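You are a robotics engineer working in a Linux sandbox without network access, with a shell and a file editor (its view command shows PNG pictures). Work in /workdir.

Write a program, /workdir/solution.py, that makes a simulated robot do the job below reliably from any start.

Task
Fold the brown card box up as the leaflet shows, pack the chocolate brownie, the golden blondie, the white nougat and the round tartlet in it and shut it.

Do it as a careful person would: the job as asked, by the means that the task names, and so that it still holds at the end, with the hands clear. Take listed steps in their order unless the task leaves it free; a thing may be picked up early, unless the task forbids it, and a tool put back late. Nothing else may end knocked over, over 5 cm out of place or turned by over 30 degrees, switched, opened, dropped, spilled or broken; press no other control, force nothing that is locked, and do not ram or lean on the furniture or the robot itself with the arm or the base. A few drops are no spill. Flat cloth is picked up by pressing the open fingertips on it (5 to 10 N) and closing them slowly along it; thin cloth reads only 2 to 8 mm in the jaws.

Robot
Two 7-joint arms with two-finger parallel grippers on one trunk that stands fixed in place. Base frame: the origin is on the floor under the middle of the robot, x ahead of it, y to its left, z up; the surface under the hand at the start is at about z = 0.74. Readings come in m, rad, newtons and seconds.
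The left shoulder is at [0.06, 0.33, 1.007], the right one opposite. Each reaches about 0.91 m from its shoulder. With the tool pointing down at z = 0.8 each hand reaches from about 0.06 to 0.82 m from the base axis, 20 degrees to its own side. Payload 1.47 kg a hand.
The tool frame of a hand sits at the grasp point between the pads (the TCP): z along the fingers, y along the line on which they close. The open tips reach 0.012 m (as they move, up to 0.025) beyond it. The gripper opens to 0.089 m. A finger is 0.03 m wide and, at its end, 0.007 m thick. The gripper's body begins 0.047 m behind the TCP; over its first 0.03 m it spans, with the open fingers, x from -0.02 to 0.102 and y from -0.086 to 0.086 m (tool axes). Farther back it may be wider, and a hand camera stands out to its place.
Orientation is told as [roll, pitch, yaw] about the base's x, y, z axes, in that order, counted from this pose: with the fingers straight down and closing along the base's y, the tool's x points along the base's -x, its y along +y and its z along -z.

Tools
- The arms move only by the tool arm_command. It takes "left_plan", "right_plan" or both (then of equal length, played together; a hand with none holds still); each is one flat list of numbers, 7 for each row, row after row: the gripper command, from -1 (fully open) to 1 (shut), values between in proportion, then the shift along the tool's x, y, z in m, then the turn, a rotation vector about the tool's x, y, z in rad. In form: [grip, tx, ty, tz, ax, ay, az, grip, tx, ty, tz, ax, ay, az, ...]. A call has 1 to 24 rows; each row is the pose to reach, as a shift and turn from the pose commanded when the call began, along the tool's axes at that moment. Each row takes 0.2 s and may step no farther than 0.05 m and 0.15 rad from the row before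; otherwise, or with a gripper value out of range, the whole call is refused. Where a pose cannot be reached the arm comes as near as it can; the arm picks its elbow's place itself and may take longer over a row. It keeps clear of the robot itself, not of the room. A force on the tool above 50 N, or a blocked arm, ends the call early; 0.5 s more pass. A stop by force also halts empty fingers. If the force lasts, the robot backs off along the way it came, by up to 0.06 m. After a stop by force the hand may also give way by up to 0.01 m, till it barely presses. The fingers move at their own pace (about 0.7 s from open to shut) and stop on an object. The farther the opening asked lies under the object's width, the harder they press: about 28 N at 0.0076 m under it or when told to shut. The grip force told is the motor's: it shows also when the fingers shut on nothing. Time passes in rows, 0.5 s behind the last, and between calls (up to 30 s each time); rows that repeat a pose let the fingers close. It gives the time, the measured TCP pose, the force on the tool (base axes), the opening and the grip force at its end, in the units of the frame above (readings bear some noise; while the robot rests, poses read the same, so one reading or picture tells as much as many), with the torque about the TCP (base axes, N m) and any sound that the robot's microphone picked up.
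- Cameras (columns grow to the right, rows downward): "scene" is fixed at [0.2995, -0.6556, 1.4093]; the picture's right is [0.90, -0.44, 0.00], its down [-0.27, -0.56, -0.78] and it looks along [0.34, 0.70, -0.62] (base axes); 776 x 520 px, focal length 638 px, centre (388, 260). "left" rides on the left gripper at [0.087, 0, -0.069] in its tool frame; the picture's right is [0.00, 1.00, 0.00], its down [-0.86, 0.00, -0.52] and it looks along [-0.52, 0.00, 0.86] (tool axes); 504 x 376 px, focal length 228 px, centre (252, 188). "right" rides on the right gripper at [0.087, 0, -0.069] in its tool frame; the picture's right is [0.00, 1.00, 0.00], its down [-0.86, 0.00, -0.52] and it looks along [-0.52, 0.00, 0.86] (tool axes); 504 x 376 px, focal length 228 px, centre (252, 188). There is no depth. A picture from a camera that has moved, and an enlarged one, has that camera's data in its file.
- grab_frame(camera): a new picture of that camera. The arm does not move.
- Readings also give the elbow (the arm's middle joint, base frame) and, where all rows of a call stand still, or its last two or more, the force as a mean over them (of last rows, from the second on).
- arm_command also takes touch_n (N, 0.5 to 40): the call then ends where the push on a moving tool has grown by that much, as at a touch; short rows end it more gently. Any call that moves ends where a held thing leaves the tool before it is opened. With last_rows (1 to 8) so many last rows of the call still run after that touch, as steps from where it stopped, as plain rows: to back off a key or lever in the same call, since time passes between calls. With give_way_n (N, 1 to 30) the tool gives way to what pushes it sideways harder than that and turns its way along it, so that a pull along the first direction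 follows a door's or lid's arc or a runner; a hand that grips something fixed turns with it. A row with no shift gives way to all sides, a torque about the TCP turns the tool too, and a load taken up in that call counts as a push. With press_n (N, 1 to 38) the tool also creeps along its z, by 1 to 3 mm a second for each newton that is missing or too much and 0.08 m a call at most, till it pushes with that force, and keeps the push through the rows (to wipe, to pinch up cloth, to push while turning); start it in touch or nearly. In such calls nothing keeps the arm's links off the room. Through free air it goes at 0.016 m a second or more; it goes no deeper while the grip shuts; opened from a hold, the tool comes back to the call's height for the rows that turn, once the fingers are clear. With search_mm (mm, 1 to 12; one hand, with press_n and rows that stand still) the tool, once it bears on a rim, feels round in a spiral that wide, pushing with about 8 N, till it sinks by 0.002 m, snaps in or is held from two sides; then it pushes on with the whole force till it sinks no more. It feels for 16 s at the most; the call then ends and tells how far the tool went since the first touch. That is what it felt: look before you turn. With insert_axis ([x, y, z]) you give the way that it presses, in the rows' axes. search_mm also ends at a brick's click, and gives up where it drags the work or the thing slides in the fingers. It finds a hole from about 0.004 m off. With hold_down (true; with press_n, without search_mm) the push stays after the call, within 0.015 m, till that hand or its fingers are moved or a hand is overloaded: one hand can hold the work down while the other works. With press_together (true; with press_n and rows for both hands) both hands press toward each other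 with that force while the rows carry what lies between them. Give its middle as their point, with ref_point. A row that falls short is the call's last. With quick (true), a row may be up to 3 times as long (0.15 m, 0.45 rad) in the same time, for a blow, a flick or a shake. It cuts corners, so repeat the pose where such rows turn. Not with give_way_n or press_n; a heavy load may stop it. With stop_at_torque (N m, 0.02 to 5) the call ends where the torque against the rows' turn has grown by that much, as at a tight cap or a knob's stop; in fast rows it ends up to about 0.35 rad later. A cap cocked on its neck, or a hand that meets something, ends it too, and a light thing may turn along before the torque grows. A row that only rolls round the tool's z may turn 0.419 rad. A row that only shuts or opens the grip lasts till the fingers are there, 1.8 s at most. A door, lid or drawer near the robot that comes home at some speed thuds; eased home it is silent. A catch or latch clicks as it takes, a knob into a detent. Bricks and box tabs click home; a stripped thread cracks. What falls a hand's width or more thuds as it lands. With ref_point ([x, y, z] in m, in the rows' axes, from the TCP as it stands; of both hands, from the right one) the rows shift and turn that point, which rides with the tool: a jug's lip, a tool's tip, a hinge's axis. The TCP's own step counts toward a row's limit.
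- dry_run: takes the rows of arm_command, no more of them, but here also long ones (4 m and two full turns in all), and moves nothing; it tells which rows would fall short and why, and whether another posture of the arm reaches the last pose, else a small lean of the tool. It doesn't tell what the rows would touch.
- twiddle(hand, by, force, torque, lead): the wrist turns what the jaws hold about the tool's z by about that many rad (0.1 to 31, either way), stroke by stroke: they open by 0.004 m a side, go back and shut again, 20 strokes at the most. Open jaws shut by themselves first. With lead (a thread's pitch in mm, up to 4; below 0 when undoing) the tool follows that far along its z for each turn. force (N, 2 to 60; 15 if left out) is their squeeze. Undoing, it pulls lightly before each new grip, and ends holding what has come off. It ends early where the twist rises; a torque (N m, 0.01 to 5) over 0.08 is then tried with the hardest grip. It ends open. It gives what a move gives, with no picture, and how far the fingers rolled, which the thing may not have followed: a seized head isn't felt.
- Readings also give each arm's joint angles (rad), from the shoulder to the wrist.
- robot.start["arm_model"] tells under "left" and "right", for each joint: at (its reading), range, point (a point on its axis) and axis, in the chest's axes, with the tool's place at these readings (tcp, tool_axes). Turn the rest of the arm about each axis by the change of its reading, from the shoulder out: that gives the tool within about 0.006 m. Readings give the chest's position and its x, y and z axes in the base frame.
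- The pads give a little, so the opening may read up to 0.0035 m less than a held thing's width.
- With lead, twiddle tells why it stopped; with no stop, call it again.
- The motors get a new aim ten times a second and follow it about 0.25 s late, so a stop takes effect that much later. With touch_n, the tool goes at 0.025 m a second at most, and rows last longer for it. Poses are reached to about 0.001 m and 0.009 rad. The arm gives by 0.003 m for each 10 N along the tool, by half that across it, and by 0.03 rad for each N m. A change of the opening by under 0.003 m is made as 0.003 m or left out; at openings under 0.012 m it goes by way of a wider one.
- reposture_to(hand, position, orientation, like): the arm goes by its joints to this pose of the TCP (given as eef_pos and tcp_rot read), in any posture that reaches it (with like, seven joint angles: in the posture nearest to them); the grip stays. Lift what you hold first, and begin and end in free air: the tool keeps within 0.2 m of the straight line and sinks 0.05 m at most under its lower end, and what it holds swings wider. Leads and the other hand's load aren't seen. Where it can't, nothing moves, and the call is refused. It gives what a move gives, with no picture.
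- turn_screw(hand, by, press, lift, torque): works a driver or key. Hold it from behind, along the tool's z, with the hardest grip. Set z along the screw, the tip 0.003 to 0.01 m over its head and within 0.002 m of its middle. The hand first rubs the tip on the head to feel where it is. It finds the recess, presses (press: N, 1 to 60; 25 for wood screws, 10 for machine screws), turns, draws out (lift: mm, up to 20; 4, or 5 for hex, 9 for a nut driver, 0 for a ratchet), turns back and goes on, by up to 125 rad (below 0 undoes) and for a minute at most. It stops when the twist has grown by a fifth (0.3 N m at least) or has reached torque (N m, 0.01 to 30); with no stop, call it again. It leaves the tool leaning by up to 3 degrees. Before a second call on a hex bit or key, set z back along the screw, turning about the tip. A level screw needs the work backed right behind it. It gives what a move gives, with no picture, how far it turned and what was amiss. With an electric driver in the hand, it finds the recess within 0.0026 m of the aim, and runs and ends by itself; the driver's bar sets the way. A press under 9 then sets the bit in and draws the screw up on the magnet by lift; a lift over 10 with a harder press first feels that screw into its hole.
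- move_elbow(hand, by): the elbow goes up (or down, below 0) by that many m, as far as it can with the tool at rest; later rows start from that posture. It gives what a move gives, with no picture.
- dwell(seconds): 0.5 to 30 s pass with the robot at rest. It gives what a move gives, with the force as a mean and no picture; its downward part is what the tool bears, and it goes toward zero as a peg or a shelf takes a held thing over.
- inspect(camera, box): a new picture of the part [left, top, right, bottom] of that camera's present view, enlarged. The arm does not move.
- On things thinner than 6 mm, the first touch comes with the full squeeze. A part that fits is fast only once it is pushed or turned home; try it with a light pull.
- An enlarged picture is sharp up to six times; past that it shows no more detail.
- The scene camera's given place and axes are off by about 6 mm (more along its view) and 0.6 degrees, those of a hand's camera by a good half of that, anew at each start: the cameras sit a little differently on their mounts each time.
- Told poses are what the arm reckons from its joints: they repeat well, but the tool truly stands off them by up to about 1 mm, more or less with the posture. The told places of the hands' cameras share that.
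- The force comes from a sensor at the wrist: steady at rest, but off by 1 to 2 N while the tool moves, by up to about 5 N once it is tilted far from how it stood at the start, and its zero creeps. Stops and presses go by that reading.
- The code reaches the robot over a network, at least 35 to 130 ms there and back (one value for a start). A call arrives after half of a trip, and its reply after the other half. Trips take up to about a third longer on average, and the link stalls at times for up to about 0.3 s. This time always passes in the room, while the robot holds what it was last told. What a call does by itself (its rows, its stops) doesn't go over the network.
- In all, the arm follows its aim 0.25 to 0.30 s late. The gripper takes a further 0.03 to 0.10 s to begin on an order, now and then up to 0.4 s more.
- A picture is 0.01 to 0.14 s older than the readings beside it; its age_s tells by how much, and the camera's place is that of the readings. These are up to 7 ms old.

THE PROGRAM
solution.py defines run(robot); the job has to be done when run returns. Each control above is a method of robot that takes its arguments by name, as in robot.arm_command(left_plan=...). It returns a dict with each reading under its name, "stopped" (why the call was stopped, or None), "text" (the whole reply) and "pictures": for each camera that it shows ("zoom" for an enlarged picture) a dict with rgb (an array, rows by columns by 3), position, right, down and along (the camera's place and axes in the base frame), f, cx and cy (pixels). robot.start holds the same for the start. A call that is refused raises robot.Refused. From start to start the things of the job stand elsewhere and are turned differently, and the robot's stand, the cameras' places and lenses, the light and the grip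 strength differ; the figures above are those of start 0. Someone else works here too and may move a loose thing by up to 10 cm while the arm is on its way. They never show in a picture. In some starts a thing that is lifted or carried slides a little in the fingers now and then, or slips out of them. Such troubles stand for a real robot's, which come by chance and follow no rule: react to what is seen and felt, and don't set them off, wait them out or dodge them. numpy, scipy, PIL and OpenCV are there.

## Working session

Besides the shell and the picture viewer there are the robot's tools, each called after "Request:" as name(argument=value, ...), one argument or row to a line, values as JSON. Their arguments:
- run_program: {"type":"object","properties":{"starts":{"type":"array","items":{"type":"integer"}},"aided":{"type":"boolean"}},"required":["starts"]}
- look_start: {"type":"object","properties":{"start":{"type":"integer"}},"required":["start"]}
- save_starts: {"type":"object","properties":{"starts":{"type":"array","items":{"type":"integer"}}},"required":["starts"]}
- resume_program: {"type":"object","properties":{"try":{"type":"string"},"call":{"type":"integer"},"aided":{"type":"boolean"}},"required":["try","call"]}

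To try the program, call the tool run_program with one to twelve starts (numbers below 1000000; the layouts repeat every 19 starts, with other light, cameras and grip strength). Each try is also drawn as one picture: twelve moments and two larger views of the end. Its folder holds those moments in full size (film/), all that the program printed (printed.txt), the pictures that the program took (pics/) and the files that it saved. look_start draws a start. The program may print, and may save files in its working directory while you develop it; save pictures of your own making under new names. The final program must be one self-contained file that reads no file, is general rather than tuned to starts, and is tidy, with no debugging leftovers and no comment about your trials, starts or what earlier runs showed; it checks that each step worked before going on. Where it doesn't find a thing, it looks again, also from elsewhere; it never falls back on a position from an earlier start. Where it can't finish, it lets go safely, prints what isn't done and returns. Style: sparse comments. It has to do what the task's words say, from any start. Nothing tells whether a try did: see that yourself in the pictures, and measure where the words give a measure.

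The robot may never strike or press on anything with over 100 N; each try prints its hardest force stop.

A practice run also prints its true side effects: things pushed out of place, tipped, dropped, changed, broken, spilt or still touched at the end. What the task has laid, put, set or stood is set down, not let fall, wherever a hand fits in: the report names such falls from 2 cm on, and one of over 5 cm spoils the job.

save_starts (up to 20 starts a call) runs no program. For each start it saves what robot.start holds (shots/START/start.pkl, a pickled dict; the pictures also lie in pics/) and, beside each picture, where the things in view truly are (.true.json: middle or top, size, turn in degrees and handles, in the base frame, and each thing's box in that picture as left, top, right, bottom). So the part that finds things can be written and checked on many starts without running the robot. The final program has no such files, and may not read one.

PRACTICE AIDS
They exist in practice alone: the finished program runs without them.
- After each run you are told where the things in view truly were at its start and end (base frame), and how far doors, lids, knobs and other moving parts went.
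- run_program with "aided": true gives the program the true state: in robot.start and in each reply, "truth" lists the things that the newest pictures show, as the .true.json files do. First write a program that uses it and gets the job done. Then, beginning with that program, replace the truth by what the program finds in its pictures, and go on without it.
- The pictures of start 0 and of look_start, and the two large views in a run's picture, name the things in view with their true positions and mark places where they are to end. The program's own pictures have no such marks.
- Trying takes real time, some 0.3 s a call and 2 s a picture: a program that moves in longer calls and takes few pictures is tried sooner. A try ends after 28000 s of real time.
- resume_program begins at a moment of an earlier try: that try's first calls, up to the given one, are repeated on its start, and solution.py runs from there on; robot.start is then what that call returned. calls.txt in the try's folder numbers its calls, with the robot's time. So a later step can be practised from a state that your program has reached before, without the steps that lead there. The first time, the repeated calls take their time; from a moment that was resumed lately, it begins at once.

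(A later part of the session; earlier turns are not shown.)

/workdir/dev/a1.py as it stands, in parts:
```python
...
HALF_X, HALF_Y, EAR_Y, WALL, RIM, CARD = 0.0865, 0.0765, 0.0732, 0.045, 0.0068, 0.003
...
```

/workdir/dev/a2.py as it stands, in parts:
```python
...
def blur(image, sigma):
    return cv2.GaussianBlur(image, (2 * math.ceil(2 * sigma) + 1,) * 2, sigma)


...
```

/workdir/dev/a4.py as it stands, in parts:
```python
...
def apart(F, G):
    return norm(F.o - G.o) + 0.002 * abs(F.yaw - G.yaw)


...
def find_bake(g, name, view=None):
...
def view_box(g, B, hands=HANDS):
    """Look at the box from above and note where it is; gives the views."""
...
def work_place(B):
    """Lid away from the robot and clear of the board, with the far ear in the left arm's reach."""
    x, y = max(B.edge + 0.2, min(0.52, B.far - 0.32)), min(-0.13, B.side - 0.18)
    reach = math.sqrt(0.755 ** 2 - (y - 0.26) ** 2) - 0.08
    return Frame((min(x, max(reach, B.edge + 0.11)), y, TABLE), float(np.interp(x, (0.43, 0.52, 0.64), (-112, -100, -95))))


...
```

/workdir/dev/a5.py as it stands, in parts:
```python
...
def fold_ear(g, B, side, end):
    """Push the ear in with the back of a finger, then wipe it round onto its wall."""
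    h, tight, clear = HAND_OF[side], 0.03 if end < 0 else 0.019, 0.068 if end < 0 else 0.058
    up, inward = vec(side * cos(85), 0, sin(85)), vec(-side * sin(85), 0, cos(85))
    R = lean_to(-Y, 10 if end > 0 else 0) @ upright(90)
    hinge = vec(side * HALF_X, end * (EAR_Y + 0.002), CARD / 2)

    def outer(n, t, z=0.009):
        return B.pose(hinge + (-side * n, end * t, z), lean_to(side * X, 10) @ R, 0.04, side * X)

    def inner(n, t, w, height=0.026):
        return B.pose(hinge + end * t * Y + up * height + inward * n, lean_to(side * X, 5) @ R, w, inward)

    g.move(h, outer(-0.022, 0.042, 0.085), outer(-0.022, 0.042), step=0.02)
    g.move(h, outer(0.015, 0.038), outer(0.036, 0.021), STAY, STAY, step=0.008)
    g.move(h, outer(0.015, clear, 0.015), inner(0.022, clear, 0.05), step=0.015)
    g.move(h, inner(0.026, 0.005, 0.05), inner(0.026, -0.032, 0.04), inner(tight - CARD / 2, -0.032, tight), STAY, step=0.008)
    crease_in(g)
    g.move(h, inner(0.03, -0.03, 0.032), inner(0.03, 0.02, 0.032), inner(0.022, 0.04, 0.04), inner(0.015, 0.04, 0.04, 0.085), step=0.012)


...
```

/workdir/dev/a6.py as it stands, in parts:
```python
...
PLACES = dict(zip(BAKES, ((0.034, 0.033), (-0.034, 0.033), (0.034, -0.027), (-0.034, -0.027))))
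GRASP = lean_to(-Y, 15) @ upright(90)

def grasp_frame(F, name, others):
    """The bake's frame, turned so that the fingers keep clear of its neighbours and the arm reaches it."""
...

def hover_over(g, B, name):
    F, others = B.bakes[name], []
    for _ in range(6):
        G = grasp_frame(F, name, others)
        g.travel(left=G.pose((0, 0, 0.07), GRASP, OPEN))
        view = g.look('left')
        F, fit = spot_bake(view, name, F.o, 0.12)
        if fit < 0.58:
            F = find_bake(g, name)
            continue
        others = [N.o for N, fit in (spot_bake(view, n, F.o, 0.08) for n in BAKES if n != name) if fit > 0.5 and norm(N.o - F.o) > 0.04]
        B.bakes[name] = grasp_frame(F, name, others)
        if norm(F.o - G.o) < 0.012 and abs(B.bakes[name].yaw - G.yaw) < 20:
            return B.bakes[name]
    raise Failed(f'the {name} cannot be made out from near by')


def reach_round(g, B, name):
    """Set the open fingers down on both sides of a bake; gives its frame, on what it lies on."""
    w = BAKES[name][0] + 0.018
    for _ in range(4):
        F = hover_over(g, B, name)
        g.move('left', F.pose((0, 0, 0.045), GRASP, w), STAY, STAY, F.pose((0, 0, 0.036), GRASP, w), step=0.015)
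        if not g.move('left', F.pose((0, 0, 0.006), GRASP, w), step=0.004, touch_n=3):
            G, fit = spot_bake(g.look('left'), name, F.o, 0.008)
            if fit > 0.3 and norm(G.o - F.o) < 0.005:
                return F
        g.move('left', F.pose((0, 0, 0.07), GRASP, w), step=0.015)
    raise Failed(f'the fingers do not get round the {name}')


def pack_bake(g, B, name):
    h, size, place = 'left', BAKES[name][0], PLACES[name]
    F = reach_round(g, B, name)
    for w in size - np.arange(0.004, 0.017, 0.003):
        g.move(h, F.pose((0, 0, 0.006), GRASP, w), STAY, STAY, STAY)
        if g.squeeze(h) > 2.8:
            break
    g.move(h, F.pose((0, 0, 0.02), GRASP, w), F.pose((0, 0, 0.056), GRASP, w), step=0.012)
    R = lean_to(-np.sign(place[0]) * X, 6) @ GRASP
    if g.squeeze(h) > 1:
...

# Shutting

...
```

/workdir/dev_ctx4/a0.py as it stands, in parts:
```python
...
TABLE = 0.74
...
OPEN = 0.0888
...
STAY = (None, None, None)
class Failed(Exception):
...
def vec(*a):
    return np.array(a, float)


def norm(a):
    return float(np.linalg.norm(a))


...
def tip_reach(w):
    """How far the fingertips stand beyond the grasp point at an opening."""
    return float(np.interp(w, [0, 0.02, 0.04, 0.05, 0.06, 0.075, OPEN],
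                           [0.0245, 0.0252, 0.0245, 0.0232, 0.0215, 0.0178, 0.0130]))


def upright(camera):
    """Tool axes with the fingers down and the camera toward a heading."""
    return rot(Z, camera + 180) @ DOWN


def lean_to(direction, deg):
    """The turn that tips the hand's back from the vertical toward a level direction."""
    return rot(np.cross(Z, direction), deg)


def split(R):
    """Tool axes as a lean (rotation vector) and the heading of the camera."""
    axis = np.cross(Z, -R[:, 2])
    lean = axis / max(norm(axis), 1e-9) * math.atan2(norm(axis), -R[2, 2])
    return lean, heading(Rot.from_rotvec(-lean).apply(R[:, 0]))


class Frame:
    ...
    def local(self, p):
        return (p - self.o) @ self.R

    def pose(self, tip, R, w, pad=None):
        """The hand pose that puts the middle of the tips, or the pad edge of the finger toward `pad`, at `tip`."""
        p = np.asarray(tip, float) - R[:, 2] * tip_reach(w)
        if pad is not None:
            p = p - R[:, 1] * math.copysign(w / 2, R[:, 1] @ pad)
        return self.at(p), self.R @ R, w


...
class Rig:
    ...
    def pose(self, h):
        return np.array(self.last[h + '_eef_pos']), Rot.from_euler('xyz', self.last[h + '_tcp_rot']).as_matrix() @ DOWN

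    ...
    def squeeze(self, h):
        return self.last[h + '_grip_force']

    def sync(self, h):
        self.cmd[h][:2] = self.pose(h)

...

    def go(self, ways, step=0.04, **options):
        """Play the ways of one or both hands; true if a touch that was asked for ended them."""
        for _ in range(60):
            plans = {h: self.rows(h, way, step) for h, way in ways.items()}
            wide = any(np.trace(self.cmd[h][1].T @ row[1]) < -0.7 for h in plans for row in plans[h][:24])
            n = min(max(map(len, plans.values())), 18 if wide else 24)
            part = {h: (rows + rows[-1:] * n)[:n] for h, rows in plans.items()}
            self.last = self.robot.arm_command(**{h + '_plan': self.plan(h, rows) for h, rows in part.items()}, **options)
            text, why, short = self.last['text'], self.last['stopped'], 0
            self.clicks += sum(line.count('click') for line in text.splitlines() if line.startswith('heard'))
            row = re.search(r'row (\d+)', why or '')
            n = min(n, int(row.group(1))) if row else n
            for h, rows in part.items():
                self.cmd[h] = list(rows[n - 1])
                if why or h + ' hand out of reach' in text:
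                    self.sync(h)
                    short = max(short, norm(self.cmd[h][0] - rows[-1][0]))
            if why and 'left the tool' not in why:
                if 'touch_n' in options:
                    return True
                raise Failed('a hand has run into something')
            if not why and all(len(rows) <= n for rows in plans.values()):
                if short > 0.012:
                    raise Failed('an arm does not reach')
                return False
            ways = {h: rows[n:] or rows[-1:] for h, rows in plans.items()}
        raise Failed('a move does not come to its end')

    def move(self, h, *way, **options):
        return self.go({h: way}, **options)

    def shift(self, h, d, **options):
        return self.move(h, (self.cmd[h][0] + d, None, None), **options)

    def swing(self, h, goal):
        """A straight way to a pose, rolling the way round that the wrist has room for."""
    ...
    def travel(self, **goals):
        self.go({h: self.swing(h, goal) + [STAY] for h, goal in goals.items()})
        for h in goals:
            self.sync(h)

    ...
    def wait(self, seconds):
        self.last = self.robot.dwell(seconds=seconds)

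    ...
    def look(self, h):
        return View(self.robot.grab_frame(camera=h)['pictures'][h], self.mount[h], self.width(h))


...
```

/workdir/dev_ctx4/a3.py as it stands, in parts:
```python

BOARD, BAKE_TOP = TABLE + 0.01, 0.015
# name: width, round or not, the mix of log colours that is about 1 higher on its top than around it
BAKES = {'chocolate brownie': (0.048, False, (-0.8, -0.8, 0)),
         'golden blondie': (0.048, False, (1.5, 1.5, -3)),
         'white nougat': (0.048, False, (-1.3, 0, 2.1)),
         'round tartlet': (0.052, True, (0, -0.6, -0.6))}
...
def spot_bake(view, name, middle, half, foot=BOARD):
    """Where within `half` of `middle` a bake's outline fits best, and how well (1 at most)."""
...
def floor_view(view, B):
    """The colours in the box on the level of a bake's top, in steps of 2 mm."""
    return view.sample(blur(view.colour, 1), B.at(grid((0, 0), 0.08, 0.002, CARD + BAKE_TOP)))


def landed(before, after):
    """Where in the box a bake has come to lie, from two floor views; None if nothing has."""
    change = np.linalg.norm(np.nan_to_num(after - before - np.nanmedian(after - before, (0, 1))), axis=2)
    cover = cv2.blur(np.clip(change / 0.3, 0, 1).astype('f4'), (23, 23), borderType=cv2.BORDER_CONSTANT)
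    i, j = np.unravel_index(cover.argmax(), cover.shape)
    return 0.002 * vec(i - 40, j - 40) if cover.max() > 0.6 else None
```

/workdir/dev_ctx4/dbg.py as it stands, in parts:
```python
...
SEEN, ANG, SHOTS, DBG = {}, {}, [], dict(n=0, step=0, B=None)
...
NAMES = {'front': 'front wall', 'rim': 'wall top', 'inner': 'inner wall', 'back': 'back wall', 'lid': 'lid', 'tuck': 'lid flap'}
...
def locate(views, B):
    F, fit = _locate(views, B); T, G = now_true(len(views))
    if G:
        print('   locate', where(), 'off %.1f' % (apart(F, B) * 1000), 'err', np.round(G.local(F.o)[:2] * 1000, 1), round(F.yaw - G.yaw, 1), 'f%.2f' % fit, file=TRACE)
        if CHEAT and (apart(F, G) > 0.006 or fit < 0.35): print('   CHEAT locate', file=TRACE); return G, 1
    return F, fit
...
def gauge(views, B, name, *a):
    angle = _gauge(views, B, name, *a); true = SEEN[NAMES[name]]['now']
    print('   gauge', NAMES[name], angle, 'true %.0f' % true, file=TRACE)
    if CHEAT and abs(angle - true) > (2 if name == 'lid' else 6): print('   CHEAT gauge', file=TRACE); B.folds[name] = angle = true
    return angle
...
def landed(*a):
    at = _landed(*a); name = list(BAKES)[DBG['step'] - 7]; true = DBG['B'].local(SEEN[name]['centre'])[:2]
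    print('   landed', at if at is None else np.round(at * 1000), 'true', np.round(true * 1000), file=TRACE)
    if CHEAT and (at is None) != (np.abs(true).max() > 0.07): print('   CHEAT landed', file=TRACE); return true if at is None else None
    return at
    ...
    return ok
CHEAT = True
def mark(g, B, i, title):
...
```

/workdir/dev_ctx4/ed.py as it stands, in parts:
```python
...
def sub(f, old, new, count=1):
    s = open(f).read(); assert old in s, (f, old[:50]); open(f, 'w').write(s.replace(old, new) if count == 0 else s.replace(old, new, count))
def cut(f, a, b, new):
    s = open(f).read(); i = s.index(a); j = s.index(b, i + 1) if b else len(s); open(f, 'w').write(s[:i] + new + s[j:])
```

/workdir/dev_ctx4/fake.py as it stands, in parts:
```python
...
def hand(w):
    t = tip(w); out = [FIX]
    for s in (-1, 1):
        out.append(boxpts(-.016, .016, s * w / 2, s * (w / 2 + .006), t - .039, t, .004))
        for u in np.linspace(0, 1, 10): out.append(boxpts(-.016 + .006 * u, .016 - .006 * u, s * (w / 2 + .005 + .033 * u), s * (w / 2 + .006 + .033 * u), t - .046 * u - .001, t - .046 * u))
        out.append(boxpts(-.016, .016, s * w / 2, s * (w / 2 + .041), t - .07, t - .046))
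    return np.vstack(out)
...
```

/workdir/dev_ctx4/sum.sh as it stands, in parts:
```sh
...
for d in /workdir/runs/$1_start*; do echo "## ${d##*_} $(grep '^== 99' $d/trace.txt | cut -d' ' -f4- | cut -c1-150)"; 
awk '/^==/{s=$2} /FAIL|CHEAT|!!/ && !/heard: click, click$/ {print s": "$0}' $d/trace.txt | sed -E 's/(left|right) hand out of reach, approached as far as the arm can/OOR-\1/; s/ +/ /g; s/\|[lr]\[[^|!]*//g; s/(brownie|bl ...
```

```bash
cd /workdir/dev; python3 - <<'E'
from ed import *
cut('a3.py', "def landed(", None, '''def landed(before, after):
    """Where in the box a bake has come to lie, from the change of hue between two floor views; None if nothing has."""
    change = np.nan_to_num(after - before - np.nanmedian(after - before, (0, 1))).std(2)
    cover = cv2.blur(np.clip(change / 0.1, 0, 1).astype('f4'), (23, 23), borderType=cv2.BORDER_CONSTANT)
    i, j = np.unravel_index(cover.argmax(), cover.shape)
    return 0.002 * vec(i - 40, j - 40, 0) if cover.max() > 0.5 else None
''')
sub('a3.py', "BOARD, BAKE_TOP = TABLE + 0.01, 0.015", "BOARD, FLOOR, BAKE_TOP = TABLE + 0.01, TABLE + CARD, 0.015")
sub('a0.py', "    def sync(self, h):", '''    def holds(self, h):
        if self.squeeze(h) < 1:
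            self.wait(0.5)
        return self.squeeze(h) >= 1

    def sync(self, h):''')
sub('a0.py', "def go(self, ways, step=0.04, **options):", "def go(self, ways, step=0.04, holding=False, **options):")
sub('a0.py', "        for _ in range(60):\n", "        for _ in range(60):\n            if holding and not all(map(self.holds, ways)):\n                raise Failed('a thing has slipped out of the fingers')\n")
cut('a6.py', "def hover_over(", "# Shutting", '''def hover_over(g, B, name):
    F, others = B.bakes[name], []
    for _ in range(6):
        G = grasp_frame(F, name, others)
        g.travel(left=G.pose((0, 0, 0.07), GRASP, OPEN))
        view = g.look('left')
        F, fit = max((spot_bake(view, name, F.o, 0.12, foot) for foot in (BOARD, FLOOR)), key=lambda found: found[1])
        if fit < 0.55:
            F = find_bake(g, name)
            continue
        others = [N.o for N, fit in (spot_bake(view, n, F.o, 0.08, F.o[2]) for n in BAKES if n != name)
                  if fit > 0.5 and norm(N.o - F.o) > 0.04]
        B.bakes[name] = grasp_frame(F, name, others)
        if norm((F.o - G.o)[:2]) < 0.012 and abs(B.bakes[name].yaw - G.yaw) < 20:
            return B.bakes[name]
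    raise Failed(f'the {name} cannot be made out from near by')


def reach_round(g, B, name):
    """Set the open fingers down on both sides of a bake and feel for the board; gives the bake's frame on what it lies on."""
    w = BAKES[name][0] + 0.018
    for _ in range(4):
        F = hover_over(g, B, name)
        F.o[2] = BOARD
        g.move('left', F.pose((0, 0, 0.045), GRASP, w), STAY, STAY, F.pose((0, 0, 0.036), GRASP, w), step=0.015)
        if not g.move('left', F.pose((0, 0, 0.008), GRASP, w), step=0.004, touch_n=3):
            if not g.move('left', F.pose((0, 0, 0), GRASP, w), step=0.001, touch_n=3):
                F.o[2] = FLOOR
            g.move('left', F.pose(GRIP, GRASP, w))
            G, fit = spot_bake(g.look('left'), name, F.o, 0.008, F.o[2])
            if fit > 0.3 and norm(G.o - F.o) < 0.006:
                return F
        g.shift('left', Z * 0.06, step=0.015)
    raise Failed(f'the fingers do not get round the {name}')


def pack_bake(g, B, name):
    h, size, place = 'left', BAKES[name][0], vec(*PLACES[name], 0)
    F, w, R = reach_round(g, B, name), size - 0.007, lean_to(-np.sign(place[0]) * X, 6) @ GRASP
    g.move(h, *[F.pose(GRIP, GRASP, v) for v in np.linspace(size + 0.01, w, 5)], STAY, STAY)
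    with suppress(Failed):
        g.move(h, F.pose((0, 0, 0.02), GRASP, w), F.pose((0, 0, TABLE + 0.066 - F.o[2]), GRASP, w), step=0.012, holding=True)
        g.move(h, *g.swing(h, B.pose((-0.14, place[1], 0.068), R, w)), B.pose(place + 0.068 * Z, R, w), STAY, holding=True)
    with suppress(Failed):
        g.shift(h, Z * (B.pose(0.014 * Z, R, w)[0] - g.cmd[h][0]), step=0.005, touch_n=4, holding=True)
    B.bakes[name] = Frame((*(g.pose(h)[0] + g.pose(h)[1][:, 2] * tip_reach(w))[:2], FLOOR), split(g.pose(h)[1])[1] - 90)
    g.move(h, (None, None, size + 0.005), STAY, STAY)
    g.shift(h, -0.075 * g.cmd[h][1][:, 2], step=0.015)
    floor = floor_view(view_box(g, B, [h])[0], B)
    at = landed(B.floor, floor)
    if at is None:
        return False
    B.bakes[name].o[:2] = B.at(at)[:2]
    if norm(at - place) > 0.018:
        return False
    B.floor = floor
    return True


''')
sub('a6.py', "GRASP = lean_to(-Y, 15) @ upright(90)", "GRASP, GRIP = lean_to(-Y, 15) @ upright(90), (0, 0, 0.006)")
sub('a5.py', "R = lean_to(-Y, 10 if end > 0 else 0) @ upright(90)", "R = lean_to(-Y, 15 if end > 0 else 0) @ upright(90)")
sub('a4.py', "0.755 ** 2", "0.748 ** 2")
sub('dbg.py', "true = DBG['B'].local(SEEN[name]['centre'])[:2]", "true = DBG['B'].local(SEEN[name]['centre'])")
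sub('dbg.py', "np.abs(true).max() > 0.07", "np.abs(true[:2]).max() > 0.07")
sub('dbg.py', "CHEAT = True", "CHEAT = False")
sub('dbg.py', "if CHEAT and (apart(F, G) > 0.006 or fit < 0.35): print('   CHEAT locate', file=TRACE); return G, 1", "if apart(F, G) > 0.005 or fit < 0.4: print('   WRONG locate', round(apart(F, G) * 1000), round(fit, 2), file=TRACE)")
sub('dbg.py', "if CHEAT and abs(angle - true) > (2 if name == 'lid' else 6): print('   CHEAT gauge', file=TRACE); B.folds[name] = angle = true", "if abs(angle - true) > (4 if name == 'lid' else 6): print('   WRONG gauge', NAMES[name], angle, round(true), file=TRACE)")
sub('sum.sh', "FAIL|CHEAT|!!", "FAIL|WRONG|!!")
sub('sum.sh', "!/heard: click, click$/", "!/heard: click, click$/ \\&\\& !/stopped in row [0-9]* .left hand.: (the push|touch)/".replace('\\&','&'))
E
cd ..; dev/b.sh; python3 dev/smoke.py; grep -h "stopped" runs/04[89]*/trace.txt runs/050*/trace.txt | sed 's/.*!!//' | cut -c1-110 | sed 's/[0-9]\+/N/g' | sort | uniq -c; cat dev/sum.sh
```

```text
0 True; 1 False; 2 False; 3 False; 4 False; 5 True; 6 True; 7 False; 8 False; 9 False; 10 False; 11 False; 12 False; 13 False; 14 True; t=0 bw=89 fw=90 iw=104 lbe=94 lfe=90 llw=87 ls=89 lid=85 lf=93 rbe=95 rfe=90 rlw=87 rs=89 wt=74 [33, 37, 13] [-35, 35, 13] [39, -20, 13] [-29, -31, 13]
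      1  stopped in row N (left hand): the arm was blocked (forearm on something outside); the com
     22  stopped in row N (left hand): the arm was blocked (forearm on something outside); the comm
      1  stopped in row N (left hand): the force on the tool passed its limit at N N (the reading
      1  stopped in row N (left hand): the held thing left the tool; the commanded pose is now the
     21  stopped in row N (left hand): the held thing left the tool; the commanded pose is now the 
      1  stopped in row N (right hand): the force on the tool passed its limit at N N (the readin
      3  stopped in row N (right hand): the held thing left the tool; the commanded pose is now th
#!/bin/bash
# sum.sh run -> one compact block per start
for d in /workdir/runs/$1_start*; do echo "## ${d##*_} $(grep '^== 99' $d/trace.txt | cut -d' ' -f4- | cut -c1-150)"; 
awk '/^==/{s=$2} /FAIL|WRONG|!!/ && !/heard: click, click$/ && !/stopped in row [0-9]* .left hand.: (the push|touch)/ {print s": "$0}' $d/trace.txt | sed -E 's/(left|right) hand out of reach, approached as far as the arm can/OOR-\1/; s/ +/ /g; s/\|[lr]\[[^|!]*//g; s/(brownie|blondie|tartlet|nougat|box)\[[^ ]* //g' | cut -c1-150 | uniq | head -${2:-8}; done
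```

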